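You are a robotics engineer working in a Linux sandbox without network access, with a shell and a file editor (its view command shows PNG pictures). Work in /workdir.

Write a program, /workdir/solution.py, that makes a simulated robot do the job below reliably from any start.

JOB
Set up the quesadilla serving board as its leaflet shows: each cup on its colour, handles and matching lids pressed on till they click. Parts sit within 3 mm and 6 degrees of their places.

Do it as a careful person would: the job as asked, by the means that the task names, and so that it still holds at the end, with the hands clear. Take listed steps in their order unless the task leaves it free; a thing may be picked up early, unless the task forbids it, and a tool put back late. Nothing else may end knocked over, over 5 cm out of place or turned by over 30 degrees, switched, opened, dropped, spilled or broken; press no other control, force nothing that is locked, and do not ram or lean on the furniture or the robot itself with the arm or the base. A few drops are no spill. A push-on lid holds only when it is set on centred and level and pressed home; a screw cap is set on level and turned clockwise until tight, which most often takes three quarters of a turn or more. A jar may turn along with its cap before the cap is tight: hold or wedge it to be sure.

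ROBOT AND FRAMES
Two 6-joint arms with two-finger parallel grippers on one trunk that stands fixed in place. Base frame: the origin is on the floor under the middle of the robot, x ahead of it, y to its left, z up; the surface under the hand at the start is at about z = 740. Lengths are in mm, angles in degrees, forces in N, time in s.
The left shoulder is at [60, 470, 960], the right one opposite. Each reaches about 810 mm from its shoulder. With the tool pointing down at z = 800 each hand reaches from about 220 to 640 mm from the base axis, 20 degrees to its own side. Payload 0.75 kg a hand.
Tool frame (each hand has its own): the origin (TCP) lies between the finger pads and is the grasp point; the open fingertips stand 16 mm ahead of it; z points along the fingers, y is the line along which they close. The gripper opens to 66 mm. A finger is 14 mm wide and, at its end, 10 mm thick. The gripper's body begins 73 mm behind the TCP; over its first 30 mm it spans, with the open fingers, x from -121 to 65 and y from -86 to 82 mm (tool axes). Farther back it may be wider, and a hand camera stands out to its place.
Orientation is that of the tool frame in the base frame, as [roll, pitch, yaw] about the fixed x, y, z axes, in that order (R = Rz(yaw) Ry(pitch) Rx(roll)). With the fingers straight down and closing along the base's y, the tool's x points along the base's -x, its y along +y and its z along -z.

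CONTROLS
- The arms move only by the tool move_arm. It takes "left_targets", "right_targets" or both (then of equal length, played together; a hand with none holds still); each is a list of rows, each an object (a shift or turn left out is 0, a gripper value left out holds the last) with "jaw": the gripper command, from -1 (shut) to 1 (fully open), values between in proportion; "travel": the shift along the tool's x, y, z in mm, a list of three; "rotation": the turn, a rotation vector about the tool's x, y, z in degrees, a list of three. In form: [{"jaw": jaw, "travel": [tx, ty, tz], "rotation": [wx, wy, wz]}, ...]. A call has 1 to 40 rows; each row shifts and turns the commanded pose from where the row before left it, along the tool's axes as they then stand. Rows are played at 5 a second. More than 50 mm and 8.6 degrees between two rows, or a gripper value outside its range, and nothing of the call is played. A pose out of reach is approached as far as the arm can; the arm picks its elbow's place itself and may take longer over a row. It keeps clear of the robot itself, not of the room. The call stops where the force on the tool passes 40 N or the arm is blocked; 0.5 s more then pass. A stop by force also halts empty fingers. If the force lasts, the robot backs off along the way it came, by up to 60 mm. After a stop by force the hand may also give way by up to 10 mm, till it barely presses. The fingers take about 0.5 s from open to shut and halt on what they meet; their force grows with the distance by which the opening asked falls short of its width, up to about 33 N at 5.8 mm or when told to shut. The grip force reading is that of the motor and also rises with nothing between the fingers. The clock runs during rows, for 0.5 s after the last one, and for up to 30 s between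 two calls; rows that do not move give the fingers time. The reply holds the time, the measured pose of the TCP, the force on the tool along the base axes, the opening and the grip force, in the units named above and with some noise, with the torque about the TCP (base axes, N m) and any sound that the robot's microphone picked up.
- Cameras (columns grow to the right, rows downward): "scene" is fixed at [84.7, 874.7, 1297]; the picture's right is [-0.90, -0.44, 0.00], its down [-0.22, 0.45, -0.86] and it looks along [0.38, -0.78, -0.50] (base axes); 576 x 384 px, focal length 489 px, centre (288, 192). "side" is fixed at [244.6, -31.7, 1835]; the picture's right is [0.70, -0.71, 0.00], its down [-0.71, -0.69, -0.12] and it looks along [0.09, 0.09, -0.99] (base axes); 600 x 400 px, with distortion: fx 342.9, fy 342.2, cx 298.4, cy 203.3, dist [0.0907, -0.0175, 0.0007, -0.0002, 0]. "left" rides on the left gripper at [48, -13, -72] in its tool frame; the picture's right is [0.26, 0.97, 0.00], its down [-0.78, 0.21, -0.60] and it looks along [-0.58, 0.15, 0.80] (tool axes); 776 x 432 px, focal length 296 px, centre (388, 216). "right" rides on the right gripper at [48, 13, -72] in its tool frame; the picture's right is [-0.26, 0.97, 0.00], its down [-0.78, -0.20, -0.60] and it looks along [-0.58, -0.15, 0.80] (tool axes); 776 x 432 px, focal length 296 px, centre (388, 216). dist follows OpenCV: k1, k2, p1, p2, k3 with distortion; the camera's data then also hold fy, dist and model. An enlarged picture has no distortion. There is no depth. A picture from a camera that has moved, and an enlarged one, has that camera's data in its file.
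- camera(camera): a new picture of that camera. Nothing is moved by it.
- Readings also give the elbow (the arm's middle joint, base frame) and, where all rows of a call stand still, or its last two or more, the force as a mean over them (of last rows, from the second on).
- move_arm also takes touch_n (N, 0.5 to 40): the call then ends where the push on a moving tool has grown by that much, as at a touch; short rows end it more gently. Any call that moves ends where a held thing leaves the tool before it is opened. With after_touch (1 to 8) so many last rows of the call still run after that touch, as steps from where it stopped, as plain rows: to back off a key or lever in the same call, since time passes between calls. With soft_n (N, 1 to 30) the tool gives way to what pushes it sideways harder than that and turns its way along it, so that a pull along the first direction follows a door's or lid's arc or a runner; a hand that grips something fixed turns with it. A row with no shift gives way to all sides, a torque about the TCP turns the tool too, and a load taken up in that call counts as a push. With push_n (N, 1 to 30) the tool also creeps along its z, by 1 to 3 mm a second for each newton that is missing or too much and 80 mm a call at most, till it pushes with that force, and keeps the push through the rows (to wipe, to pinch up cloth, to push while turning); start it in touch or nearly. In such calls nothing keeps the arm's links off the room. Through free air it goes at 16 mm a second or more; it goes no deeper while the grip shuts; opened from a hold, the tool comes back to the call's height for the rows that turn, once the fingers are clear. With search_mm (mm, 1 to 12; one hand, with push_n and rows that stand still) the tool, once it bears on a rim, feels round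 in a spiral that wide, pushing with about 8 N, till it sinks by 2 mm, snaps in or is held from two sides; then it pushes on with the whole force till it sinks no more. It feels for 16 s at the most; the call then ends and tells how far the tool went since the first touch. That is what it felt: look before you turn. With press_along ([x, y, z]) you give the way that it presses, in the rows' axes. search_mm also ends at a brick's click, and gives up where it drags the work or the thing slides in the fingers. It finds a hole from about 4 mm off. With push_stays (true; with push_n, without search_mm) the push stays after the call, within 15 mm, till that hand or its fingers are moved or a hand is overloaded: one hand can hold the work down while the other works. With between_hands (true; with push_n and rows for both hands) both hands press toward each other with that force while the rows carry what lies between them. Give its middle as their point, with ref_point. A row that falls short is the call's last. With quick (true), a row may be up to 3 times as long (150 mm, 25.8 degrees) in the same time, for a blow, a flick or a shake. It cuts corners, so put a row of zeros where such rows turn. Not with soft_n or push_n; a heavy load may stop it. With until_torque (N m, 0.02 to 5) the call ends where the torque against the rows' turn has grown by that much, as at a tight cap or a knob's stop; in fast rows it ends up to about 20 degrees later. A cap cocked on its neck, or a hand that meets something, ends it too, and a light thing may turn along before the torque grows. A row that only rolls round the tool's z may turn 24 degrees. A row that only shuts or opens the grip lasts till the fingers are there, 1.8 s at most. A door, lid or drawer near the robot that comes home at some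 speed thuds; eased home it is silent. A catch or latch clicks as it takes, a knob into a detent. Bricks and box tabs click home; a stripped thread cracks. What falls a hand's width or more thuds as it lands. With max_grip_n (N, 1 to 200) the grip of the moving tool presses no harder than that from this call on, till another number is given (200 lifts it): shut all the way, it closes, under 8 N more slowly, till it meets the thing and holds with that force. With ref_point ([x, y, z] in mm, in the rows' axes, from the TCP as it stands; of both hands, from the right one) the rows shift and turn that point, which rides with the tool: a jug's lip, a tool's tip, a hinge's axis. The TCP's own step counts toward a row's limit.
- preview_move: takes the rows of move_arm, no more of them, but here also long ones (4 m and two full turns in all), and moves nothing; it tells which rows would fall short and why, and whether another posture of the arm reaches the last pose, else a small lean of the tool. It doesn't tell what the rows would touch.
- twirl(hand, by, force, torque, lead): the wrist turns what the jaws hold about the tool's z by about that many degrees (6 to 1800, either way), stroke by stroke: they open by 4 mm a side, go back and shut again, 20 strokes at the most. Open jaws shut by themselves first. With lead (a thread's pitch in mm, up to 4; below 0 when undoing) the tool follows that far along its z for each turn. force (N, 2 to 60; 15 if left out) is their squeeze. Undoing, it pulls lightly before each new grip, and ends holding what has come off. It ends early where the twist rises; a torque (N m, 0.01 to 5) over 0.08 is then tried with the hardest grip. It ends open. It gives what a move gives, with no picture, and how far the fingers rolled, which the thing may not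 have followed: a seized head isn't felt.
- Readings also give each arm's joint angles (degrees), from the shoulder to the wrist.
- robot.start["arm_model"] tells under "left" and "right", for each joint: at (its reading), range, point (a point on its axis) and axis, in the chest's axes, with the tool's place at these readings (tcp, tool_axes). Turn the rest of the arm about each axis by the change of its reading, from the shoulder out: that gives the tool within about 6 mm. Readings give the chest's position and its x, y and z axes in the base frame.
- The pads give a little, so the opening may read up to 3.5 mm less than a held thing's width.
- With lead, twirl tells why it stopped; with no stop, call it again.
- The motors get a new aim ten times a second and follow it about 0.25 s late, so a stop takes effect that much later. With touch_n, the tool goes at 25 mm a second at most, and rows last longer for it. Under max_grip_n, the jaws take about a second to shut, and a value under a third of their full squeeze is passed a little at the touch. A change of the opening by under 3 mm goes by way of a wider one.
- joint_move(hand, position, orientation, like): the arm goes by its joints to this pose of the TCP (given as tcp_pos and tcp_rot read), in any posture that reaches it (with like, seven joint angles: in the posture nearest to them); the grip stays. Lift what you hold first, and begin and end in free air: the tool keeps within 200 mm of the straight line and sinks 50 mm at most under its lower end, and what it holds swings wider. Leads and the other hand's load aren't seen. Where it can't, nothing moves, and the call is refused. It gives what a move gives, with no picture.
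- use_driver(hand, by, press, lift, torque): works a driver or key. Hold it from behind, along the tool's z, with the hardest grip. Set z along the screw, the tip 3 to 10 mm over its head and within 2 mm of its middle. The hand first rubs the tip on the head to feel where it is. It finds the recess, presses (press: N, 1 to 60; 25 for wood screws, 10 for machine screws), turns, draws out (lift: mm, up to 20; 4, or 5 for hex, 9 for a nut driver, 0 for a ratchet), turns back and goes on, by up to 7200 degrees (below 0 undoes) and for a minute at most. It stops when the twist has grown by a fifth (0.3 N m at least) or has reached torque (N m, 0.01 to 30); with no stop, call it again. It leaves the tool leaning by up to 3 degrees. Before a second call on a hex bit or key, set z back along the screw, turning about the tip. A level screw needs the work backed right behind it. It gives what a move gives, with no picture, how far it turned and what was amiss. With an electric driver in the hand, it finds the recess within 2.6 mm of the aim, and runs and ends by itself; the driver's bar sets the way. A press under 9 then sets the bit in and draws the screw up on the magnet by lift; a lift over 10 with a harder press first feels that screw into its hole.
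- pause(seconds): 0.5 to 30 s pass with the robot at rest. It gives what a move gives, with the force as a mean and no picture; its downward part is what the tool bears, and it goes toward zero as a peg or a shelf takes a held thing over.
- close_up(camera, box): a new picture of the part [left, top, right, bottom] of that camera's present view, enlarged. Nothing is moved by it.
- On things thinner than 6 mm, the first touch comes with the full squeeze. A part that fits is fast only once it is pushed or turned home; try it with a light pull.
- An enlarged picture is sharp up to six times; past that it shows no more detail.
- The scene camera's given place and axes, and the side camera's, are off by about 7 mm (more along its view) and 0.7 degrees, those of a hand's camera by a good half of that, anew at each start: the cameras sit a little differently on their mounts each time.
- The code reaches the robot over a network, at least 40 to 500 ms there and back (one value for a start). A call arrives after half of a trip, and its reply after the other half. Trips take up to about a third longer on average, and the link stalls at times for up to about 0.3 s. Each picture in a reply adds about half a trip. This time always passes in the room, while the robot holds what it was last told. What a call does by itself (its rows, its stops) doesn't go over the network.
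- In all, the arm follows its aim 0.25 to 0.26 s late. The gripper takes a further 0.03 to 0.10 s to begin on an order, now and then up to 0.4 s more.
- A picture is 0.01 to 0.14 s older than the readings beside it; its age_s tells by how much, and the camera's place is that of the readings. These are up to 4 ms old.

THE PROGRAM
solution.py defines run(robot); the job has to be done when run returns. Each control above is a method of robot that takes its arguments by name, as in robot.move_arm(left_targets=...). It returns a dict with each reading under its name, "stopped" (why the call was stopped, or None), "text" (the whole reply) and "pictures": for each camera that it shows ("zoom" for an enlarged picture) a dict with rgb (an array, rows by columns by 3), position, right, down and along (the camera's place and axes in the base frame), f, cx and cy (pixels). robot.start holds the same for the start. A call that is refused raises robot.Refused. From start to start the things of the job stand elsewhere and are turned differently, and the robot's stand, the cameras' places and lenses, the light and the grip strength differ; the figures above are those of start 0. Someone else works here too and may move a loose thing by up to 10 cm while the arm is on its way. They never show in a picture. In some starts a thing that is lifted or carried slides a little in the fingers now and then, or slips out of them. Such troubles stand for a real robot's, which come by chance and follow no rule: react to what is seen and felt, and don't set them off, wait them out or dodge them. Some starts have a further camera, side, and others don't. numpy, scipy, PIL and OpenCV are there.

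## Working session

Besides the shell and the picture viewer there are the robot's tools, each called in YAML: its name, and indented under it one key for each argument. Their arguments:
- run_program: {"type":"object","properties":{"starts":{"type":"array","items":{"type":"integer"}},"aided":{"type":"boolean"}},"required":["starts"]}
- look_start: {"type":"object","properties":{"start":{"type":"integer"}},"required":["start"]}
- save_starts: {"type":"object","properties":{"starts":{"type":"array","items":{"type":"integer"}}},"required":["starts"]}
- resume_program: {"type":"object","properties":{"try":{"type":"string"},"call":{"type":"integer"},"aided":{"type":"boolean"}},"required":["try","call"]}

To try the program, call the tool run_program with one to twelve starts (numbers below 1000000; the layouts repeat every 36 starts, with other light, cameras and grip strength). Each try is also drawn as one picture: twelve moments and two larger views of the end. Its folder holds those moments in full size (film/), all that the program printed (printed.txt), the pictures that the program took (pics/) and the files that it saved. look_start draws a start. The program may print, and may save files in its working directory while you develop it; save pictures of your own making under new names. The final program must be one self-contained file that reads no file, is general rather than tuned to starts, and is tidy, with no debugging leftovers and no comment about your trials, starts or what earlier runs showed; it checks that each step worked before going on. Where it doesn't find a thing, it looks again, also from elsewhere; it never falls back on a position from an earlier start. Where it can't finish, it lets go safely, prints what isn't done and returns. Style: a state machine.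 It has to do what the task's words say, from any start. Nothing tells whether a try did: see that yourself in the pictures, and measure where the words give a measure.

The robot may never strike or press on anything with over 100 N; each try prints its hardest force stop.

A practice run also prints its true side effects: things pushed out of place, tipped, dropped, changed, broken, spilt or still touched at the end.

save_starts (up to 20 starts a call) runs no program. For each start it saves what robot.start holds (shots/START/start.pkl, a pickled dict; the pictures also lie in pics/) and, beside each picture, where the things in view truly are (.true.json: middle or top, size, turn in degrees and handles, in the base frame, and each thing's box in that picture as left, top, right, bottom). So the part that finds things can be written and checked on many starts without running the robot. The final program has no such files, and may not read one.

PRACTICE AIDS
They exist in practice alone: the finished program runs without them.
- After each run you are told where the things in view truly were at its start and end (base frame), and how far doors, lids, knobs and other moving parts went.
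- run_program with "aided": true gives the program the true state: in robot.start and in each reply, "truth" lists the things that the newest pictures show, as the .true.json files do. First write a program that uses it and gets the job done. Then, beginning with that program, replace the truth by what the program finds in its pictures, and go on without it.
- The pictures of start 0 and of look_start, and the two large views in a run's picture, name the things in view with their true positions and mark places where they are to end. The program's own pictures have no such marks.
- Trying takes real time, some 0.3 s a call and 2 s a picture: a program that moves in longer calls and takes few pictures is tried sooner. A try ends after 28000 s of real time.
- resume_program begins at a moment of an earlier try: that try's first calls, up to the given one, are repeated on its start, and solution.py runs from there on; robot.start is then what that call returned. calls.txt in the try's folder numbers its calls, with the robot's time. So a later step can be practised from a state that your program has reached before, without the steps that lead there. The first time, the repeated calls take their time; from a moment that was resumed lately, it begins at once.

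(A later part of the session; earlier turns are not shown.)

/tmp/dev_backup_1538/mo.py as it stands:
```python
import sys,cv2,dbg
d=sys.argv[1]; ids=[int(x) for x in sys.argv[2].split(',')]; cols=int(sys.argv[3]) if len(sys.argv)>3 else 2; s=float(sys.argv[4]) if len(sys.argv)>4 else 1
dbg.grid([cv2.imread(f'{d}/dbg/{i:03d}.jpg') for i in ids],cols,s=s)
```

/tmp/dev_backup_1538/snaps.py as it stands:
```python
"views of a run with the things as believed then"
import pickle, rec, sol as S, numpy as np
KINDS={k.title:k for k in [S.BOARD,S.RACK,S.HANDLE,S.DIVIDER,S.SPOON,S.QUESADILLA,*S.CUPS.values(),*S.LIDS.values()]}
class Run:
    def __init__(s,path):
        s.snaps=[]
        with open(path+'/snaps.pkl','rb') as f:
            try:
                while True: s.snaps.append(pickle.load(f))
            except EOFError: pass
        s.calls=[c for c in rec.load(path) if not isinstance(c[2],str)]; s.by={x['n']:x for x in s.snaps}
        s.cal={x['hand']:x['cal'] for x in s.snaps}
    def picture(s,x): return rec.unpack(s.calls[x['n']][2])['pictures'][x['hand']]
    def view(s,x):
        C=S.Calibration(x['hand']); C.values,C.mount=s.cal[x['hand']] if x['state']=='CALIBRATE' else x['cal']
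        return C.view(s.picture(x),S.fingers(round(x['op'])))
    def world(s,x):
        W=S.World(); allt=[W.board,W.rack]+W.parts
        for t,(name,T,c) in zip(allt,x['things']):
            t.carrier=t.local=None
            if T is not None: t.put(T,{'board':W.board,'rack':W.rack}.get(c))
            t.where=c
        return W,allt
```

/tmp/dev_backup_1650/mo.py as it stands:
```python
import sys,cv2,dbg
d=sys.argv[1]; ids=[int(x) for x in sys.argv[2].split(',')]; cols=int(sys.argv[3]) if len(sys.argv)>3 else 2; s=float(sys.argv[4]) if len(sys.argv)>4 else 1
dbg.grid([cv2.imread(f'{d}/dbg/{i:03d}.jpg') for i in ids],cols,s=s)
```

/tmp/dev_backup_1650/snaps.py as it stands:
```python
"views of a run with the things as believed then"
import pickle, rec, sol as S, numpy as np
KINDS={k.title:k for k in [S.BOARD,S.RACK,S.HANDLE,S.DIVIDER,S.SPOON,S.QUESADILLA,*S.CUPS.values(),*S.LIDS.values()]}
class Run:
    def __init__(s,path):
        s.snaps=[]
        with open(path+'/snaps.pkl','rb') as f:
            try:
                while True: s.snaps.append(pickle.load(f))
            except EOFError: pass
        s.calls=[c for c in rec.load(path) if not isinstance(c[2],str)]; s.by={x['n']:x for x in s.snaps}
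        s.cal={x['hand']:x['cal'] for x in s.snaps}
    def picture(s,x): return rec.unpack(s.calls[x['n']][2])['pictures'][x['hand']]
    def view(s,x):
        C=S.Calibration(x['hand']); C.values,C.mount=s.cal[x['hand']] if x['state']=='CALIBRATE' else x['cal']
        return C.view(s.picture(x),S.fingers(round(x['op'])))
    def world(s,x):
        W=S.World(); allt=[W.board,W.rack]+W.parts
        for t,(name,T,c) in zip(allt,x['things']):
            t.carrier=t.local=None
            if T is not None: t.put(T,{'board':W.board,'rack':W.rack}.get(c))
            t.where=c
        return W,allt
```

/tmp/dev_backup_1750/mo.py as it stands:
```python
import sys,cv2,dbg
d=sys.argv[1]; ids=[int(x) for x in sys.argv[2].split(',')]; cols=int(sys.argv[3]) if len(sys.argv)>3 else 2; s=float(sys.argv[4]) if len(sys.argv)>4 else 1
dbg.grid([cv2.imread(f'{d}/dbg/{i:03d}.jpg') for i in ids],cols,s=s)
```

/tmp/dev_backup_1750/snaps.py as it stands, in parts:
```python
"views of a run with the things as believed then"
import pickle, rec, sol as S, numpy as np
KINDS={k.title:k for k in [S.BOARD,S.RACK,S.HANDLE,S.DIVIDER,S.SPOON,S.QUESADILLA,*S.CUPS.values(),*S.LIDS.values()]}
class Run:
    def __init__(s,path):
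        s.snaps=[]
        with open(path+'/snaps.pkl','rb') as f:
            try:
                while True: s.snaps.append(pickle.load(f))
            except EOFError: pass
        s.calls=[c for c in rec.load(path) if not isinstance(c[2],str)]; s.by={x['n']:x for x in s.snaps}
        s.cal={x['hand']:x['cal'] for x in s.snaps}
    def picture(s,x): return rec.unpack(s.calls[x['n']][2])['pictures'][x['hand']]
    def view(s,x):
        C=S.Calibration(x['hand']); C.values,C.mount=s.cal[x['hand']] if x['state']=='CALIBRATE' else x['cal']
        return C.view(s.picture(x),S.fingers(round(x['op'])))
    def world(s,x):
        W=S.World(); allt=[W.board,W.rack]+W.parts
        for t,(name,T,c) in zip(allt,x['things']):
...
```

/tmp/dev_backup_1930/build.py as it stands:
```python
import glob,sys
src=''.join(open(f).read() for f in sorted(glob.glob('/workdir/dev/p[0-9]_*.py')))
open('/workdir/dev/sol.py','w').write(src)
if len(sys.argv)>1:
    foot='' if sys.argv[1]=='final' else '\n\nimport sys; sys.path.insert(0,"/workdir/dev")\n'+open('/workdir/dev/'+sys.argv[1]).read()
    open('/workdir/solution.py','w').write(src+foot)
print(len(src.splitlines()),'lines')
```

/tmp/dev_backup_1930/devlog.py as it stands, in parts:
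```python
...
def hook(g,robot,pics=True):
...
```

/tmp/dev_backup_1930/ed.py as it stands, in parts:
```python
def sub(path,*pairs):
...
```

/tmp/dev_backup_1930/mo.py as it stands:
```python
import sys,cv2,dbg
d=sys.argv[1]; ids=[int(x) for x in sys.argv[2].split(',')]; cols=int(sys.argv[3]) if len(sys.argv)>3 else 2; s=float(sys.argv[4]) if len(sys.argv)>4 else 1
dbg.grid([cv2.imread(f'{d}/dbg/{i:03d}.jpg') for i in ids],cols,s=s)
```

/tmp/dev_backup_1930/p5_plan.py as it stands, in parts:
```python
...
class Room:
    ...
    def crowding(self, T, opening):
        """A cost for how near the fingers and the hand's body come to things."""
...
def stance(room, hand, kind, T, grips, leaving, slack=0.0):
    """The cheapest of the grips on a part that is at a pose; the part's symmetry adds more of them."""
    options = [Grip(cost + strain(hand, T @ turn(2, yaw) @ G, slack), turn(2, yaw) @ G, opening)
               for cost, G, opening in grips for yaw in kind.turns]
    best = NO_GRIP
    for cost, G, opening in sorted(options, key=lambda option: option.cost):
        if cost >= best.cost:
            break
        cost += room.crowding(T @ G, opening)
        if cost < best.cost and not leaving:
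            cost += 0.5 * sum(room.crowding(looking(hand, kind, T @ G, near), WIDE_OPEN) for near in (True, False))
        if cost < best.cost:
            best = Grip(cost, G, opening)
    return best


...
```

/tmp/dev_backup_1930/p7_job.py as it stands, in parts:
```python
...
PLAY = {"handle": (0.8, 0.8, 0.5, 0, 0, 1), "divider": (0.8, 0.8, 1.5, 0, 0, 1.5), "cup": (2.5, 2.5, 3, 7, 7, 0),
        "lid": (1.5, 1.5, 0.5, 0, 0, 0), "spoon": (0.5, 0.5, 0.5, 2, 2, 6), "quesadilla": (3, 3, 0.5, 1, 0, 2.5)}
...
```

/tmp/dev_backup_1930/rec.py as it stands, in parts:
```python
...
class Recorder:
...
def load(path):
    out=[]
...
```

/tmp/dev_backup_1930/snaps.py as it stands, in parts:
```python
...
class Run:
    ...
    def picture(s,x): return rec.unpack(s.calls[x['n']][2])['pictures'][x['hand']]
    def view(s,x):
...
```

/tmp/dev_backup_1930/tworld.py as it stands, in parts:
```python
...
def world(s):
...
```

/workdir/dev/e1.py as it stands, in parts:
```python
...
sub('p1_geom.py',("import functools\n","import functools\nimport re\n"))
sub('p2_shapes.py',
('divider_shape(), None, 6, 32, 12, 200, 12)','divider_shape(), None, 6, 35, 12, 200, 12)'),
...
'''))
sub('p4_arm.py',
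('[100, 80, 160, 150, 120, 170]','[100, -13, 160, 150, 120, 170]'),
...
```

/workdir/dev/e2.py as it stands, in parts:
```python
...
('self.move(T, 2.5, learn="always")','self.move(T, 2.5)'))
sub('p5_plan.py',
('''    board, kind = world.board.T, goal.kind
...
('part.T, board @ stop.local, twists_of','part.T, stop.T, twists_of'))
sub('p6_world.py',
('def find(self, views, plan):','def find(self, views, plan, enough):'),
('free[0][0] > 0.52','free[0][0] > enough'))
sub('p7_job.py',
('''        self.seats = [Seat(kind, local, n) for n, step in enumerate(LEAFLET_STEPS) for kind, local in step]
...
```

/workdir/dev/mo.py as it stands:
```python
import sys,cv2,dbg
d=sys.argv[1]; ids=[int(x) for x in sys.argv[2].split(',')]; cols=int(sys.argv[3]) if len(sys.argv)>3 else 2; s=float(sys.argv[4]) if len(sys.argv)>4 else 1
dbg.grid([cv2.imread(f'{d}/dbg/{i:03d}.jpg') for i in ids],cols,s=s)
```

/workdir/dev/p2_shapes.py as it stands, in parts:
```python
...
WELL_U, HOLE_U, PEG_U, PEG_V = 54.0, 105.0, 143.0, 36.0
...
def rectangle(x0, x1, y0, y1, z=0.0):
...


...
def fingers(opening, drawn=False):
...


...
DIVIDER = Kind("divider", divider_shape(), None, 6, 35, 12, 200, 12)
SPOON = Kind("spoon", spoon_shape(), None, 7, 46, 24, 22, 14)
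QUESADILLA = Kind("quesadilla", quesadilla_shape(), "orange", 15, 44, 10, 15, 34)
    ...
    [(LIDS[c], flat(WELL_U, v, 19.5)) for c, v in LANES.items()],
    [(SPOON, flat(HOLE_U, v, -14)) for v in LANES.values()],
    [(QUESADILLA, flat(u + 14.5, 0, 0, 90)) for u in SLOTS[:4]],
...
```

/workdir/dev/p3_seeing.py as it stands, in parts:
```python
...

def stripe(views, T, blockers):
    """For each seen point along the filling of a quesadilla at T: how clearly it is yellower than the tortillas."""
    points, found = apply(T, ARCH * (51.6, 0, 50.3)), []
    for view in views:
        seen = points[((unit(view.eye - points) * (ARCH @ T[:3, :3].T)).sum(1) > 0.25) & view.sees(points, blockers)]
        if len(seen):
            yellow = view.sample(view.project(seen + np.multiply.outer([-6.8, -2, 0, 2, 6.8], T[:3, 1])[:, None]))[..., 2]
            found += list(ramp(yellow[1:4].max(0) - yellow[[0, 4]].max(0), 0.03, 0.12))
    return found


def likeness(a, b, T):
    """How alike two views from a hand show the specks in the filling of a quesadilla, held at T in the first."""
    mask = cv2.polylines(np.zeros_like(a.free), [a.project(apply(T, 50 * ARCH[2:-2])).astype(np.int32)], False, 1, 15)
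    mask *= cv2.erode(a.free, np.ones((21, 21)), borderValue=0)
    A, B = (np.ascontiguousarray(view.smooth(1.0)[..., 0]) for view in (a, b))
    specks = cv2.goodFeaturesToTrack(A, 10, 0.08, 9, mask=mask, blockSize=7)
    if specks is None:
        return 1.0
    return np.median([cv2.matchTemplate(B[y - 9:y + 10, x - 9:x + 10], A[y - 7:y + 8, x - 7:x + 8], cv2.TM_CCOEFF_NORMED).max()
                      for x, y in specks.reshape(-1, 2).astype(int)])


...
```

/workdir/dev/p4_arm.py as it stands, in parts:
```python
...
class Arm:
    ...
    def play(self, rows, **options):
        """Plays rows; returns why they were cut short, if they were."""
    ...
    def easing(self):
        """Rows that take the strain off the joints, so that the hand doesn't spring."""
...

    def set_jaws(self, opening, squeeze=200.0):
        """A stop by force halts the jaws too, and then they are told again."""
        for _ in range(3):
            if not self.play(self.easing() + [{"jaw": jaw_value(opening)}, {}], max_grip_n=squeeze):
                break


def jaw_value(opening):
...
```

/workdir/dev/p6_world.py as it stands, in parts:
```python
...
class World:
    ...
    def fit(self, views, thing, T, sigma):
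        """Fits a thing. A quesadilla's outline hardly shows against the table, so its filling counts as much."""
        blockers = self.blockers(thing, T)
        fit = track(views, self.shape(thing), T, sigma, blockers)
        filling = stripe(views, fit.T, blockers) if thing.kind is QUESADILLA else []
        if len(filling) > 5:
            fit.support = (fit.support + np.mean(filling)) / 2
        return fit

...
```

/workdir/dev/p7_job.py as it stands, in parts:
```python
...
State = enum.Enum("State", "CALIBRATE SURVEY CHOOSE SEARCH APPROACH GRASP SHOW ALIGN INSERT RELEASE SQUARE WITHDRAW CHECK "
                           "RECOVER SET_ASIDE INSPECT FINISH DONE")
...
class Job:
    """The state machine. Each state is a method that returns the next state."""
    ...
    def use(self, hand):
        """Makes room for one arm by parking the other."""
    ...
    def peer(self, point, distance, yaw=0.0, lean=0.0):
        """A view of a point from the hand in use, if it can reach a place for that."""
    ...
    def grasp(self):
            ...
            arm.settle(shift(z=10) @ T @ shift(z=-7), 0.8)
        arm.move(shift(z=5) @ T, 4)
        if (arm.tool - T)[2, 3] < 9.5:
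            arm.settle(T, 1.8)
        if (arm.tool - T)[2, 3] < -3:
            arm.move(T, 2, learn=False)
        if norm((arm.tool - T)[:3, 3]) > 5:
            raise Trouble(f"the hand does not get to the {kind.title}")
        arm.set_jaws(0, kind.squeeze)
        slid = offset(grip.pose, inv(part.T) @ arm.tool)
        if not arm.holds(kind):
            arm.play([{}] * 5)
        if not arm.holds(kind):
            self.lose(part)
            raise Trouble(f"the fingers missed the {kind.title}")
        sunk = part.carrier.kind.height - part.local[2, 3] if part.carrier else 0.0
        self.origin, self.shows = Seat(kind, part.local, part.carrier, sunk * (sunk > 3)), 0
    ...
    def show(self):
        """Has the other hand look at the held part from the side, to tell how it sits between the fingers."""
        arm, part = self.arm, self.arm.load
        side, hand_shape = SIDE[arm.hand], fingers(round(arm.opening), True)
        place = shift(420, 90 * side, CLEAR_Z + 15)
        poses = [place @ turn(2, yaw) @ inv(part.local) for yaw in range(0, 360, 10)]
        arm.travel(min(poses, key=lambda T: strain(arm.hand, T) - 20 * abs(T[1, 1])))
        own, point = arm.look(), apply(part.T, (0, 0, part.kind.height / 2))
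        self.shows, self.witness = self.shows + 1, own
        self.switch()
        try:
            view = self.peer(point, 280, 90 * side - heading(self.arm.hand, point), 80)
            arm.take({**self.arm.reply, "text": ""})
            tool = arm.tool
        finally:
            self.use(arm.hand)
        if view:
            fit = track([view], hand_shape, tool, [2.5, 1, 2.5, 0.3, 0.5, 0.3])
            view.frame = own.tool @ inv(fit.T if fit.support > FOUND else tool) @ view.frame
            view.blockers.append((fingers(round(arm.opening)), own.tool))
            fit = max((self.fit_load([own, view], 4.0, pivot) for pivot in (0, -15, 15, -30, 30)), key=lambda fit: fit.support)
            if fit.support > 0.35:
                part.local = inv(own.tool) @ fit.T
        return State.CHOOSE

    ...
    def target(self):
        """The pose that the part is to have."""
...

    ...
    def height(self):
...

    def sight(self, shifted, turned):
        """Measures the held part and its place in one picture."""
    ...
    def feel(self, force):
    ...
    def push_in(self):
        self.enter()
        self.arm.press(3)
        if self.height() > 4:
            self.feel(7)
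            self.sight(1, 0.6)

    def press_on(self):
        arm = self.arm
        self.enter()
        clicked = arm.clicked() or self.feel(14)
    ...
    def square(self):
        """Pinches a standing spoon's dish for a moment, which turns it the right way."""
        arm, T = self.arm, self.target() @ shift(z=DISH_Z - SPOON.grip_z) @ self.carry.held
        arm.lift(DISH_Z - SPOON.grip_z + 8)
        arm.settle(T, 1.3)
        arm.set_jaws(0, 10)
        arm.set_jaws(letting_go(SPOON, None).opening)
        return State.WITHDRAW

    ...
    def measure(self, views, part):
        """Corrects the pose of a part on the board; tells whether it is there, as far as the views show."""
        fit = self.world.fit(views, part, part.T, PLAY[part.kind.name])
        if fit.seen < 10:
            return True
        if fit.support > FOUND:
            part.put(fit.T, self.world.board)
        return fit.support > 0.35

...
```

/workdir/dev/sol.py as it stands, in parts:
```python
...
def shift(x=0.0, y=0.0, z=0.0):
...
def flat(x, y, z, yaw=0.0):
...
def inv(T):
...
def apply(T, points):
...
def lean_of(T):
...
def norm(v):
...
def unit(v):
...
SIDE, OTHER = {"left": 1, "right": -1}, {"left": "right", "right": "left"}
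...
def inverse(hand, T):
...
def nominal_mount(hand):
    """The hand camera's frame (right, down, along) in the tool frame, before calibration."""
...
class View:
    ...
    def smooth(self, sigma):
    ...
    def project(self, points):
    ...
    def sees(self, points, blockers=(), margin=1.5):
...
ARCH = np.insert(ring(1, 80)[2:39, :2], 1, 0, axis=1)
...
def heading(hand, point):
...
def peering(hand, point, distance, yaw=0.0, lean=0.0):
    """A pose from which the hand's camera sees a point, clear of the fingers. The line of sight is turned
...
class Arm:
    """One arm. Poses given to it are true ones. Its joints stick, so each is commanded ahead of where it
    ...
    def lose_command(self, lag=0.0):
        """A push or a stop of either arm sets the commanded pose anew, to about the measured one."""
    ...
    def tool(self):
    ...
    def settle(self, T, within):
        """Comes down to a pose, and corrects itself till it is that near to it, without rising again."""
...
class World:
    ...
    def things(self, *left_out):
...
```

```bash
cd /workdir/dev; cat > t15.py <<'E'
import snaps,cv2,numpy as np,sys,sol as S
R=snaps.Run(sys.argv[1]); xa,xb=R.by[int(sys.argv[2])],R.by[int(sys.argv[3])]
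a,b=R.view(xa),R.view(xb)
T=a.tool@S.inv(xb['tool'])@xb['things'][xb['part']][1]
mask = cv2.polylines(np.zeros_like(a.free), [a.project(S.apply(T, 50 * S.ARCH[2:-2])).astype(np.int32)], False, 1, 15)
mask *= cv2.erode(a.free, np.ones((21, 21)), borderValue=0)
A, B = (np.ascontiguousarray(view.smooth(1.0)[..., 0]) for view in (a, b))
specks = cv2.goodFeaturesToTrack(A, 10, 0.08, 9, mask=mask, blockSize=7)
ims=[R.picture(x)['rgb'][...,::-1].copy() for x in (xa,xb)]
for x, y in specks.reshape(-1, 2).astype(int):
    print(x,y,cv2.matchTemplate(B[y - 9:y + 10, x - 9:x + 10], A[y - 7:y + 8, x - 7:x + 8], cv2.TM_CCOEFF_NORMED).max())
    for im in ims: cv2.rectangle(im,(x-7,y-7),(x+7,y+7),(0,255,0),1)
for im in ims: im[mask>0,0]=200
cv2.imwrite('/tmp/m.png',np.hstack(ims))
E
python t15.py /workdir/runs/022_start39 607 616
```

```text
403 207 0.4421861
```

View /tmp/m.png

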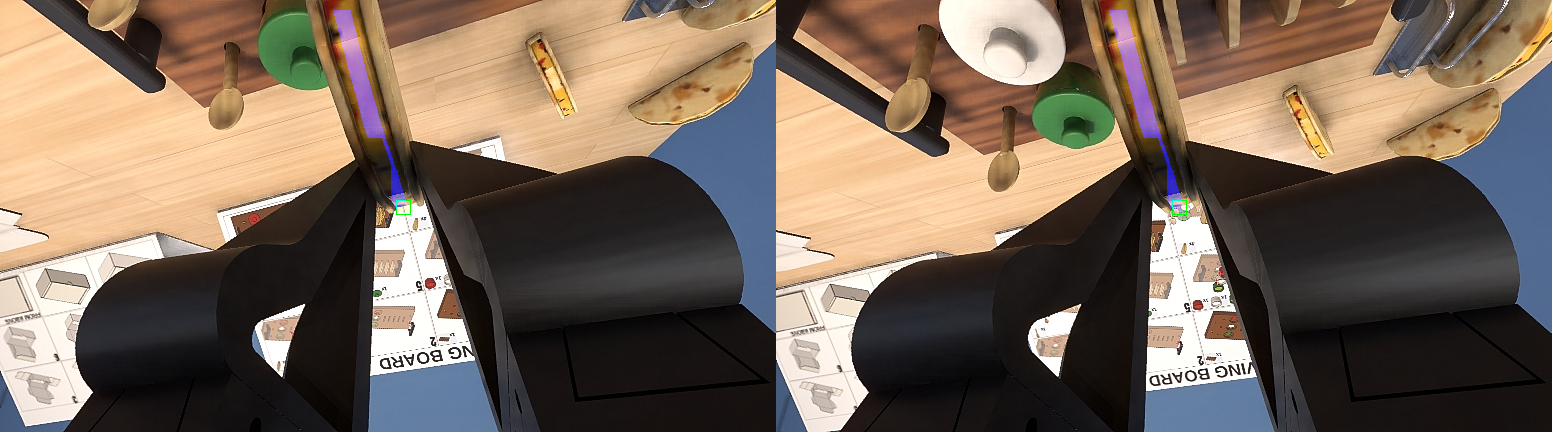

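```bash
cd /workdir/dev; cat > e.py <<'E'
from ed import sub
sub('p3_seeing.py',
('''def stripe(views, T, blockers):
    """For each seen point along the filling of a quesadilla at T: how clearly it is yellower than the tortillas."""
    points, found = apply(T, ARCH * (51.6, 0, 50.3)), []
    for view in views:
        seen = points[((unit(view.eye - points) * (ARCH @ T[:3, :3].T)).sum(1) > 0.25) & view.sees(points, blockers)]
''','''def filling(view, T, facing):
    """The points along the filling of a quesadilla at T that face the camera by more than a given cosine."""
    points = apply(T, ARCH * (51.6, 0, 50.3))
    return points[(unit(view.eye - points) * (ARCH @ T[:3, :3].T)).sum(1) > facing]


def stripe(views, T, blockers):
    """For each seen point along the filling of a quesadilla at T: how clearly it is yellower than the tortillas."""
    found = []
    for view in views:
        points = filling(view, T, 0.25)
        seen = points[view.sees(points, blockers)]
'''),
('''    mask = cv2.polylines(np.zeros_like(a.free), [a.project(apply(T, 50 * ARCH[2:-2])).astype(np.int32)], False, 1, 15)
''','''    mask = cv2.polylines(np.zeros_like(a.free), [a.project(filling(a, T, 0.45)).astype(np.int32)], False, 1, 15)
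'''))
sub('p6_world.py',
('''        filling = stripe(views, fit.T, blockers) if thing.kind is QUESADILLA else []
        if len(filling) > 5:
            fit.support = (fit.support + np.mean(filling)) / 2
''','''        yellow = stripe(views, fit.T, blockers) if thing.kind is QUESADILLA else []
        if len(yellow) > 5:
            fit.support = (fit.support + np.mean(yellow)) / 2
'''))
sub('p2_shapes.py',('None, 7, 46, 24, 22, 14)','None, 7, 46, 24, 22, 16)'),('flat(HOLE_U, v, -14)','flat(HOLE_U, v, -16)'))
sub('p4_arm.py',
('''    def set_jaws(self, opening, squeeze=200.0):
        """A stop by force halts the jaws too, and then they are told again."""
        for _ in range(3):
            if not self.play(self.easing() + [{"jaw": jaw_value(opening)}, {}], max_grip_n=squeeze):
''','''    def set_jaws(self, opening, **options):
        """A stop by force halts the jaws too, and then they are told again."""
        for _ in range(3):
            if not self.play(self.easing() + [{"jaw": jaw_value(opening)}, {}], **options):
'''))
sub('p7_job.py',('arm.set_jaws(0, kind.squeeze)','arm.set_jaws(0, max_grip_n=kind.squeeze)'),('arm.set_jaws(0, 10)','arm.set_jaws(0, max_grip_n=10)'))
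E
python e.py; python build.py x1.py; cat > t16.py <<'E'
import snaps,numpy as np,sys,sol as S,glob
for run in sys.argv[1:]:
    R=snaps.Run(run); wit=None; out=[]; last=None
    for x in R.snaps:
        if x['part']<0 or x['things'][x['part']][0]!='quesadilla' or x['things'][x['part']][2]!='hand': continue
        if x['state']=='SHOW' and x['op']<30: wit=x; out.append('|'); continue
        if x['state'] in('ALIGN','INSERT') and wit:
            a,b=R.view(wit),R.view(x); T=a.tool@S.inv(x['tool'])@x['things'][x['part']][1]
            out.append('%d:%.2f'%(x['n'],S.likeness(a,b,T)))
    print(run[-10:],' '.join(out))
E
python t16.py /workdir/runs/022_start39 /workdir/runs/022_start38 /workdir/runs/022_start43 /workdir/runs/022_start36
```

```text
1912 lines
22_start39 | 602:1.00 | 616:1.00 | 630:0.99 | 644:1.00 646:1.00 | 662:1.00 664:1.00 | 680:1.00 682:1.00 | 698:0.99 700:0.99 704:0.98 | 737:0.99 739:0.99 743:0.96 | 773:0.99 775:0.99 779:0.98 | 809:1.00 811:1.00 815:1.00
22_start38 | 803:0.99 805:1.00 | 840:1.00 842:1.00 846:1.00 | 879:0.86 881:0.86 885:0.89 | 924:0.99 926:1.00 931:1.00 | 964:0.91 966:0.91 970:0.89 | 989:0.94 991:0.96 999:0.97 | 1033:0.99 1035:0.99 1039:0.99 | 1070:0.99 1072:0.99 1076:0.99
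22_start43 | 647:0.99 649:0.99 653:0.99 | 683:0.99 685:0.98 689:0.96 | 721:0.96 723:0.92 727:0.91 | 763:0.97 765:0.95 769:0.94 | 809:0.99 811:0.97 815:0.98 | 850:0.99 852:0.99 856:0.99 | 888:0.91 890:0.91 894:0.92 | 926:0.95 928:0.96 933:0.96
22_start36 | 570:1.00 572:0.99 576:0.99 | 630:0.99 632:0.99 636:0.99 | 666:1.00 668:1.00 672:1.00 | 702:0.99 704:0.99 708:0.98
```

```bash
cd /workdir/dev; cat > t17.py <<'E'
import snaps,numpy as np,sys,sol as S,glob
np.set_printoptions(suppress=True,precision=1,floatmode='fixed')
R=snaps.Run(sys.argv[1])
for x in R.snaps:
    if int(sys.argv[2])<=x['n']<=int(sys.argv[3]):
        T=x['things'][x['part']][1]; c=S.apply(T,(0,0,25.8))
        t=min(x['truth'],key=lambda t:S.norm(np.array(t['centre'])-c))
        print(x['n'],x['state'],x['hand'],'believed',c,'pitch %.1f'%(np.arcsin(T[2,0])/S.RAD),'true',t['centre'],t['tilt'],t['foot_top_z'],'tool',x['tool'][:3,3],'%.1f'%(180-S.lean_of(x['tool'])))
E
python t17.py /workdir/runs/022_start43 700 741;  python t17.py /workdir/runs/022_start38 855 899; python t17.py /workdir/runs/022_start38 940 1008; ls ../runs/022_start43/dbg | sed -n '260,268p' | tr '\n' ' '; python mo.py /workdir/runs/022_start43 266 1 1
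```

```text
700 CHECK left believed [384.9 166.2 789.7] pitch -0.0 true [387.0, 166.0, 790.0] 0 [764.0, 815.0] tool [414.8 154.3 916.4] 14.3
702 APPROACH left believed [568.0 372.2 767.6] pitch 0.0 true [564.0, 373.0, 770.0] 0 [744.0, 795.0] tool [542.5 371.6 865.3] 0.3
704 APPROACH left believed [567.7 372.0 767.4] pitch -0.0 true [564.0, 373.0, 770.0] 0 [744.0, 795.0] tool [572.1 371.1 826.7] 0.2
712 SHOW left believed [416.5  92.5 887.9] pitch 0.1 true [417.0, 93.0, 890.0] 0 [864.0, 916.0] tool [419.4  92.4 915.1] 0.1
716 SHOW right believed [416.5  92.5 887.9] pitch 0.1 true [417.0, 92.0, 890.0] 0 [864.0, 916.0] tool [429.0 -97.5 951.3] 66.0
721 ALIGN left believed [383.9 193.9 869.1] pitch 0.3 true [388.0, 195.0, 869.0] 9 [836.0, 903.0] tool [395.1 194.8 893.6] 8.8
723 ALIGN left believed [384.4 195.8 835.7] pitch 0.3 true [389.0, 196.0, 836.0] 9 [802.0, 869.0] tool [395.6 196.7 860.1] 8.8
727 INSERT left believed [383.4 195.3 796.0] pitch 0.4 true [388.0, 196.0, 796.0] 8 [764.0, 829.0] tool [394.6 196.5 820.5] 8.7
739 CHECK left believed [383.3 195.5 789.9] pitch -0.0 true [389.0, 195.0, 790.0] 0 [764.0, 815.0] tool [397.3 167.5 874.5] 13.8
741 CHECK left believed [383.1 194.8 789.7] pitch -0.0 true [389.0, 195.0, 790.0] 0 [764.0, 815.0] tool [413.4 186.9 917.5] 14.2
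855 CHECK right believed [376.6 -82.9 790.3] pitch -0.0 true [380.0, -82.0, 790.0] 0 [764.0, 815.0] tool [400.7 -76.6 921.8] 11.0
860 APPROACH left believed [583.3 220.3 767.5] pitch -0.0 true [586.0, 220.0, 770.0] 0 [744.0, 795.0] tool [542.8 219.4 855.3] 16.4
862 APPROACH left believed [584.3 220.3 767.0] pitch -0.0 true [586.0, 220.0, 770.0] 0 [744.0, 795.0] tool [578.4 222.2 825.3] 15.9
870 SHOW left believed [421.2  88.8 889.8] pitch -0.0 true [423.0, 89.0, 891.0] 0 [866.0, 917.0] tool [422.6  88.7 917.5] 16.0
874 SHOW right believed [421.2  88.8 889.8] pitch -0.0 true [422.0, 89.0, 893.0] 0 [867.0, 919.0] tool [ 433.7 -100.8  953.7] 65.8
879 ALIGN left believed [372.8   3.2 864.0] pitch -0.1 true [381.0, 4.0, 865.0] 10 [830.0, 899.0] tool [384.9   3.6 889.3] 5.8
881 ALIGN left believed [374.2   3.0 836.4] pitch 0.1 true [383.0, 4.0, 837.0] 10 [803.0, 872.0] tool [386.2   3.4 861.8] 6.0
885 INSERT left believed [375.1   3.7 797.0] pitch 0.4 true [383.0, 4.0, 798.0] 10 [764.0, 832.0] tool [387.0   4.2 822.4] 6.3
897 CHECK left believed [373.5   3.8 790.0] pitch -0.0 true [383.0, 3.0, 790.0] 0 [764.0, 815.0] tool [377.5  -6.9 881.7] 7.6
899 CHECK left believed [373.4   3.8 789.7] pitch 0.0 true [383.0, 3.0, 790.0] 0 [764.0, 815.0] tool [386.2  10.5 921.6] 2.2
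940 CHECK right believed [375.9 -53.7 789.9] pitch -0.0 true [380.0, -54.0, 790.0] 0 [764.0, 815.0] tool [395.1 -48.8 924.7] 7.5
945 APPROACH left believed [578.7 119.7 766.8] pitch -0.0 true [581.0, 118.0, 770.0] 0 [744.0, 795.0] tool [536.0 122.4 854.7] 16.3
947 APPROACH left believed [578.7 118.4 767.0] pitch -0.0 true [581.0, 118.0, 770.0] 0 [744.0, 795.0] tool [573.5 118.5 825.9] 15.9
955 SHOW left believed [418.9  88.3 889.9] pitch 0.2 true [420.0, 89.0, 891.0] 0 [866.0, 917.0] tool [419.0  88.3 916.0] 15.9
959 SHOW right believed [418.9  88.3 889.9] pitch 0.2 true [419.0, 89.0, 893.0] 0 [867.0, 918.0] tool [ 430.2 -100.9  953.3] 65.9
964 ALIGN left believed [371.6 -24.6 866.9] pitch -0.3 true [380.0, -24.0, 867.0] 11 [833.0, 902.0] tool [383.0 -24.3 891.0] 5.2
966 ALIGN left believed [376.5 -25.0 836.4] pitch 0.2 true [385.0, -24.0, 837.0] 10 [803.0, 872.0] tool [387.6 -24.6 860.6] 5.7
970 INSERT left believed [374.4 -25.7 797.6] pitch -0.1 true [383.0, -25.0, 798.0] 10 [764.0, 833.0] tool [385.6 -25.3 821.7] 5.4
980 SHOW left believed [421.4  89.9 888.4] pitch 0.2 true [431.0, 90.0, 889.0] 0 [863.0, 915.0] tool [432.5  90.1 912.5] 5.7
984 SHOW right believed [421.4  89.9 888.4] pitch 0.2 true [432.0, 91.0, 890.0] 0 [864.0, 916.0] tool [ 433.8 -100.0  951.8] 66.0
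989 ALIGN left believed [375.6 -24.8 864.8] pitch 0.2 true [380.0, -24.0, 864.0] 1 [838.0, 891.0] tool [380.4 -24.5 888.2] 5.7
991 ALIGN left believed [375.1 -25.8 837.4] pitch 0.2 true [379.0, -25.0, 837.0] 0 [811.0, 863.0] tool [379.9 -25.4 860.8] 5.8
999 INSERT left believed [375.5 -24.2 792.9] pitch 0.2 true [380.0, -24.0, 793.0] 0 [767.0, 819.0] tool [380.3 -23.7 816.3] 5.8
1006 CHECK left believed [374.5 -24.4 789.7] pitch 0.0 true [380.0, -23.0, 790.0] 0 [764.0, 815.0] tool [373.4 -30.3 879.0] 7.8
1008 CHECK left believed [374.4 -24.7 789.8] pitch -0.0 true [380.0, -23.0, 790.0] 0 [764.0, 815.0] tool [378.1  -8.3 919.9] 3.9
260.jpg 261.jpg 262.jpg 263.jpg 264.jpg 265.jpg 266.jpg 267.jpg 268.jpg 
```

View /tmp/m.png

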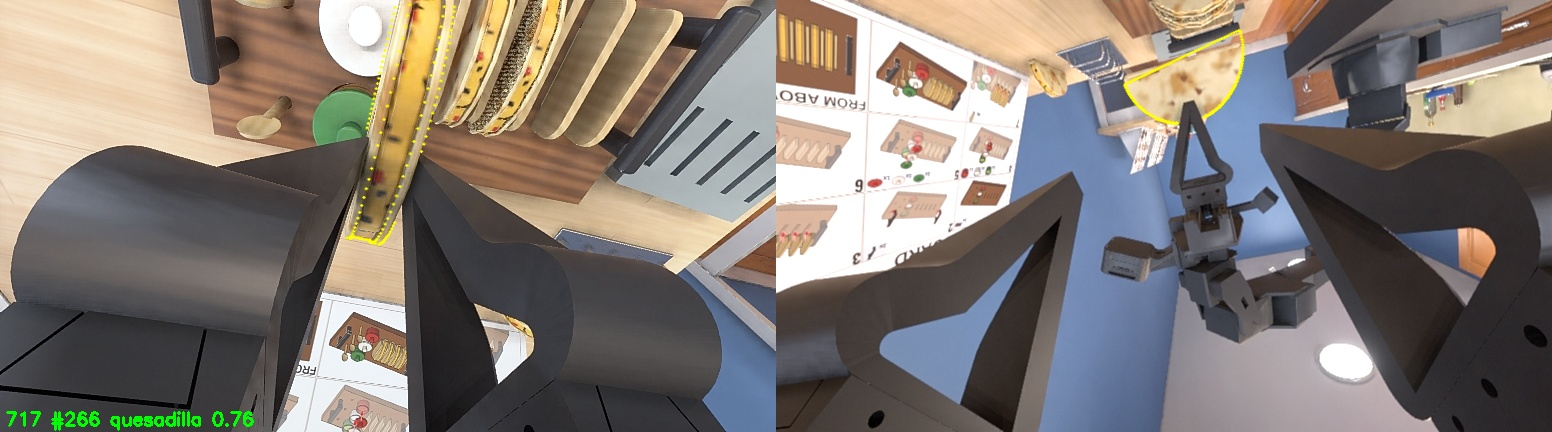

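```bash
cd /workdir/dev; cat > t18.py <<'E'
import sol as S,numpy as np
np.set_printoptions(suppress=True,precision=1,floatmode='fixed',linewidth=200)
pts=np.vstack([S.FINGER_WEDGE]+[s.corners for s in S.HAND_BODY])
for hand in S.HANDS:
    side=-S.SIDE[hand]
    for z in (889,914):
      for lean in (80,90,97,104):
        p=np.array([420,90*side,z]); T=S.peering(hand,p,280,90*side-S.heading(hand,p),lean)
        if T is None: print(hand,z,lean,None); continue
        C=T@S.nominal_mount(hand)
        print(hand,z,lean,'eye',C[:3,3],'tcp',T[:3,3],'low %.0f'%S.apply(T,pts)[:,2].min(),'q',S.inverse(hand,T))
print()
for p in [(300,250,745),(420,100,765),(600,300,745),(660,100,745),(560,-30,745),(300,-50,745)]:
    out=[]
    for yaw,lean in ((0,35),(0,-25),(80,30),(-80,30)):
        T=S.peering('left',p,260,yaw,lean)
        if T is None: out.append(None); continue
        e=(T@S.nominal_mount('left'))[:3,3]-p; out.append('az %4.0f lean %2.0f'%(np.arctan2(e[1],e[0])/S.RAD,np.arccos(e[2]/260)/S.RAD))
    print(p,out)
E
python t18.py
```

```text
left 889 80 eye [420.0 185.7 937.6] tcp [432.8  99.8 952.1] low 919 q [-26.7 -55.0  91.2 -84.0  55.1 118.6]
left 889 90 eye [420.0 190.0 889.0] tcp [432.8 107.9 918.2] low 871 q [-24.3 -47.8  95.1 -98.3  63.3 136.2]
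left 889 97 eye [420.0 187.9 854.9] tcp [432.8 110.0 893.9] low 837 q [ -23.5  -41.1   95.2 -105.3   70.7  145.2]
left 889 104 eye [420.0 181.7 821.3] tcp [432.8 109.1 869.5] low 803 q [ -23.4  -33.5   93.2 -110.5   78.5  151.9]
left 914 80 eye [420.0 185.7 962.6] tcp [432.8  99.8 977.1] low 944 q [-26.7 -57.7  89.9 -81.3  55.6 113.8]
left 914 90 eye [420.0 190.0 914.0] tcp [432.8 107.9 943.2] low 896 q [-24.3 -51.2  94.8 -96.5  62.9 132.1]
left 914 97 eye [420.0 187.9 879.9] tcp [432.8 110.0 918.9] low 862 q [ -23.5  -44.9   95.7 -104.1   69.9  141.9]
left 914 104 eye [420.0 181.7 846.3] tcp [432.8 109.1 894.5] low 828 q [ -23.4  -37.5   94.5 -109.9   77.5  149.2]
right 889 80 eye [ 420.0 -185.7  937.6] tcp [432.8 -99.8 952.1] low 919 q [  26.7  -55.0   91.2   84.0   55.1 -118.6]
right 889 90 eye [ 420.0 -190.0  889.0] tcp [ 432.8 -107.9  918.2] low 871 q [  24.3  -47.8   95.1   98.3   63.3 -136.2]
right 889 97 eye [ 420.0 -187.9  854.9] tcp [ 432.8 -110.0  893.9] low 837 q [  23.5  -41.1   95.2  105.3   70.7 -145.2]
right 889 104 eye [ 420.0 -181.7  821.3] tcp [ 432.8 -109.1  869.5] low 803 q [  23.4  -33.5   93.2  110.5   78.5 -151.9]
right 914 80 eye [ 420.0 -185.7  962.6] tcp [432.8 -99.8 977.1] low 944 q [  26.7  -57.7   89.9   81.3   55.6 -113.8]
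right 914 90 eye [ 420.0 -190.0  914.0] tcp [ 432.8 -107.9  943.2] low 896 q [  24.3  -51.2   94.8   96.5   62.9 -132.1]
right 914 97 eye [ 420.0 -187.9  879.9] tcp [ 432.8 -110.0  918.9] low 862 q [  23.5  -44.9   95.7  104.1   69.9 -141.9]
right 914 104 eye [ 420.0 -181.7  846.3] tcp [ 432.8 -109.1  894.5] low 828 q [  23.4  -37.5   94.5  109.9   77.5 -149.2]

(300, 250, 745) ['az  137 lean 35', 'az  -43 lean 25', 'az -143 lean 30', 'az   57 lean 30']
(420, 100, 765) ['az  134 lean 35', 'az  134 lean  5', 'az -146 lean 30', 'az   54 lean 30']
(600, 300, 745) ['az  163 lean 35', 'az  163 lean 11', 'az -117 lean 30', 'az   83 lean 30']
(660, 100, 745) ['az  148 lean 35', 'az  148 lean 32', 'az -157 lean 37', 'az   97 lean 39']
(560, -30, 745) ['az  135 lean 35', 'az  135 lean 32', 'az -170 lean 37', 'az   83 lean 39']
(300, -50, 745) ['az  115 lean 35', 'az  115 lean 14', 'az -165 lean 30', 'az   35 lean 30']
```

```bash
cd /workdir/dev; cat > e.py <<'E'
from ed import sub
sub('p7_job.py',
('''        """Has the other hand look at the held part from the side, to tell how it sits between the fingers."""''',
 '''        """Has the other hand look at the held part from the side and against the wall, to tell how it sits in the fingers."""'''),
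('CLEAR_Z + 15)','CLEAR_Z + 35)'),('heading(self.arm.hand, point), 80)','heading(self.arm.hand, point), 95)'),
('''            self.feel(7)
            self.sight(1, 0.6)
''','''            self.feel(7)
            self.sight(1, 0.6)
        if self.seat.kind is SPOON and self.height() < 4:
            aside = (self.target() - self.arm.load.T) @ (0, 0, SPOON.grip_z, 1)
            self.arm.settle(shift(*aside[:2]) @ self.arm.tool, 1.3)
'''),
('''        fit = self.world.fit(views, part, part.T, PLAY[part.kind.name])
        if fit.seen < 10:
''','''        fit, wide = (self.world.fit(views, part, part.T, scale * np.array(PLAY[part.kind.name])) for scale in (1, 3))
        fit = wide if wide.support > fit.support + 0.12 else fit
        if fit.seen < 10:
'''))
sub('p5_plan.py',('cost += room.crowding(T @ G, opening)','cost += room.crowding(shift(z=-1.0 * leaving) @ T @ G, opening)'))
E
python e.py; cat > x2.py <<'E'
import rec, devlog, random, os
def run(robot):
    robot=rec.Recorder(robot); say=devlog.hook(globals(),robot); J=Job(robot)
    rng=random.Random(os.getcwd()[-7:]); drops=collections.Counter(); st={'state':None,'pending':None}
    step=Job.step
    def stp(s,state):
        st['state']=state; return step(s,state)
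    Job.step=stp
    play=Arm.play
    def p(s,rows,**k):
        part=s.load
        if part and not k and len(rows)>8 and part.kind.name in('cup','quesadilla') and drops[part]<2 and st['state'] in (State.SHOW,State.ALIGN) and rng.random()<(0.5 if st['state'] is State.SHOW else 0.8):
            drops[part]+=1; J.goal.tries-=1; J.setbacks-=1
            i=rng.randrange(1,len(rows)-5)
            rows=[dict(r) for r in rows[:i+4]]; rows[i]['jaw']=jaw_value(s.opening+12); a=s.load.T
            play(s,rows); play(s,[{'jaw':-1},{}]); s.lose_command()
            say('DROP',part.kind.title,'row',i,'from',a[:3,3],'hand now',s.load.T[:3,3]); st['pending']=part
            return 'the held thing left the tool'
        return play(s,rows,**k)
    Arm.play=p
    search=Job.search
    def se(s):
        part=st['pending']
        if part:
            st['pending']=None; x,y=s.hints[0][:2]
            if y*SIDE[s.arm.hand]<(-110 if x<520 else -30): s.use('left' if y>0 else 'right')
            for yaw in (0,): s.peer((x,y,755),330,yaw,0)
            known=[apply(t.T,(0,0,t.kind.height/2)) for t in s.world.things() if t.kind.name==part.kind.name]+st.setdefault('old',[])
            c=[t for t in robot.truth if part.kind.name in t['name'] and all(norm(np.array(t['centre'])-k)>9 for k in known)]
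            say('FELL',c)
            if c:
                p=np.array(c[0]['centre'])
                if c[0]['tilt']>8 or p[2]>772 :
                    p2=p+[rng.uniform(-30,30),rng.uniform(-30,30),0]
                    for yaw,lean in ((0,0),(80,30),(0,35),(-80,30),(0,-25)): s.peer(p2,250,yaw,lean)
                    say('SCANNED')
                r=search(s)
                if not part.located: st['old'].append(p); s.hints=[]
                return r
        return search(s)
    Job.search=se
    Job.comb=lambda s:None
    J.run(); print(robot.n,'calls',round(robot.t))
E
python build.py x2.py; cat t12.py | head -30; sed -n 1,60p mock.py
```

```text
1916 lines
import sol as S, numpy as np
from sol import *
for gz in (29,26,24):
    out=[]
    for k in CUPS.values(): k.grip_z=gz
    for by,col in ((-129,'red'),(120,'green'),(120,'red'),(0,'white')):
        W=World(); W.board.put(flat(410,by,764,-90))
        for p in W.parts: p.carrier=p.local=None
        for st in LEAFLET_STEPS[:2]:
            for k,l in st: W.parts.append(Thing(k,l,W.board))
        for k,l in LEAFLET_STEPS[2]:
            if k.colour==col: seat=Seat(k,l,W.board,9,2)
            else: W.parts.append(Thing(k,l,W.board))
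        room=Room(W.things(),0)
        for x,y in ((300,-340),(500,-400),(680,-190),(720,-185),(654,78),(700,-50),(620,0),(740,-300)):
            c=plan_carry(room,flat(x,y,740),seat); out.append('%4.1f/%s'%(c.cost,c.lean))
        out.append('|')
    print(gz,' '.join(out))
"dev only: a crude stand-in for the robot, to exercise the program's logic"
import sys,os,time; sys.path.insert(0,'/workdir/dev')
import numpy as np, cv2, data, sol as S
from sol import *
COL={'board':(150,95,60),'rack':(150,155,155),'handle':(45,45,48),'divider':(175,145,95),'spoon':(200,160,110),'quesadilla':(228,185,120),'red':(205,50,45),'green':(70,150,70),'white':(245,245,243)}
CLEAR={'divider':1.4,'spoon':1.4,'cup':3.5,'handle':1.4,'lid':1.6}
class Obj:
    def __init__(s,kind,T): s.kind,s.T,s.fast,s.hand,s.inside=kind,T,False,None,None
def paint(o,p,n,ray):
    k=o.kind; c=np.tile(np.array(COL[k.colour if k.round else k.name],'f4'),(len(p),1)); u,v=p[:,0],p[:,1]; top=n[:,2]>.99
    if k is BOARD:
        for x in SLOTS: c[top&(abs(u-x)<3.6)&(abs(v)<25.6)]*=.35
        q=p+ray*(-9.6/np.minimum(ray[:,2:],-1e-3))
        for col,y in LANES.items():
            c[top&(np.hypot(u-HOLE_U,v-y)<4.8)]*=.35; w=top&(np.hypot(u-WELL_U,v-y)<24); c[w]*=.7
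            c[w&(np.hypot(q[:,0]-WELL_U,q[:,1]-y)<14)]=COL[col]
    if k is RACK:
        for x in RACK_SLOTS: c[top&(abs(u-x)<3.6)&(abs(v)<25.6)]*=.45
        for x in RACK_HOLES: c[top&(np.hypot(u-x,v+80)<4.8)]*=.45
    if k.name=='cup': c[top&(np.hypot(u,v)<22.8)]*=.72
    if k is QUESADILLA:
        f=(abs(v)<4.8)&(n[:,2]>-.5); c[f]=(240,165,45); a=np.degrees(np.arctan2(p[:,2],u))
        for i,b in enumerate(np.cumsum([9,13,7,15,11,8,16,10,12,7,14,9,13,11,15])): c[f&(np.hypot((a-b)*.9,v-2.5*np.sin(i*2.))<1.7)]=((60,45,30),(190,50,40))[i%2]
    return c
class Mock:
    class Refused(Exception): pass
    def __init__(s,start,seed=0,slips=(),moves=(),lying=.5,slides=()):
        s.rng=rng=np.random.default_rng(seed*100+start); T=data.truth(start); b=[t for t in T if 'board' in t['name']][0]
        s.board=Obj(BOARD,flat(*b['centre'][:2],764,b['yaw']))
        d=np.array([t['centre'][:2]+[t['yaw']] for t in T if t['name']=='divider']).mean(0); s.rack=Obj(RACK,flat(d[0],d[1],740,d[2]))
        s.objs=[s.board,s.rack]+[Obj(k,s.rack.T@l) for k,l in RACK_SEATS]
        for t in T:
            if t['name']=='toasted quesadilla': s.objs.append(Obj(QUESADILLA,flat(*t['centre'][:2],t['foot_top_z'][0],t['yaw']+90)))
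            for n,c in (('salsa','red'),('sour','white'),('guac','green')):
                if t['name'].startswith(n): s.objs.append(Obj(CUPS[c],flat(*t['centre'][:2],740)))
        for k in [HANDLE,HANDLE,*LIDS.values()]:
            while True:
                P=flat(rng.uniform(290,640),b['centre'][1]-rng.uniform(0,430),740-5*0,rng.uniform(0,360))
                if s.roomy(k,P,38): s.objs.append(Obj(k,P)); break
        s.cal={h:Calibration(h) for h in HANDS}; s.q={};s.cmd={};s.op={};s.wander={};s.load={h:None for h in HANDS};s.sag={}
        for h in HANDS:
            s.cal[h].values=np.r_[rng.normal(size=6)*Calibration.SPREAD[:6]*.7,np.zeros(6)]; s.cal[h].mount=nudge(nominal_mount(h),np.r_[rng.normal(size=3)*2,rng.normal(size=3)*.2])
            s.cmd[h]=flat(400,250*SIDE[h],1010)@pose(DOWN); s.q[h]=inverse(h,s.cmd[h]); s.op[h]=66.; s.wander[h]=np.zeros(6); s.sag[h]=rng.uniform(-.5,0)
        s.heard=[]; s.n=0; s.lifts=0; s.slips=dict(slips); s.slides=dict(slides); s.moves=dict(moves); s.lying=lying; s.notes=[]; s.t=0; s.slip_at=None; s.start=s.reply()
        y,x=np.mgrid[:432,:776]; s.rays=np.dstack([(x-387.5)/296,(y-215.5)/296,np.ones(x.shape)]).astype('f4')
    def note(s,*a):
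        t=' '.join(map(str,a))
        if not s.notes or s.notes[-1][1]!=t: s.notes.append((s.n,t)); print('   mock',s.n,t,flush=True)
    def roomy(s,k,P,gap,*out):
        pts=apply(P,k.shape.skin[::3])[:,:2]
        for o in s.objs:
            if o in out or o.hand: continue
            if o.kind in (BOARD,RACK):
                if o.kind.shape.solids[0].depth(apply(inv(o.T),np.c_[pts,0*pts[:,0]+750])).min()<gap: return False
            elif apart(o.T,P)<330 and np.linalg.norm(apply(o.T,o.kind.shape.skin[::5])[None,:,:2]-pts[:,None],axis=2).min()<gap: return False
        return True
    def true(s,h): return s.cal[h].true(forward(h,s.q[h]))
    def reply(s,stopped=None):
        r={'stopped':stopped,'text':'\n'.join(['heard: '+', '.join(s.heard)] if s.heard else []),'time_s':s.n}; s.heard=[]
        for h in HANDS:
```

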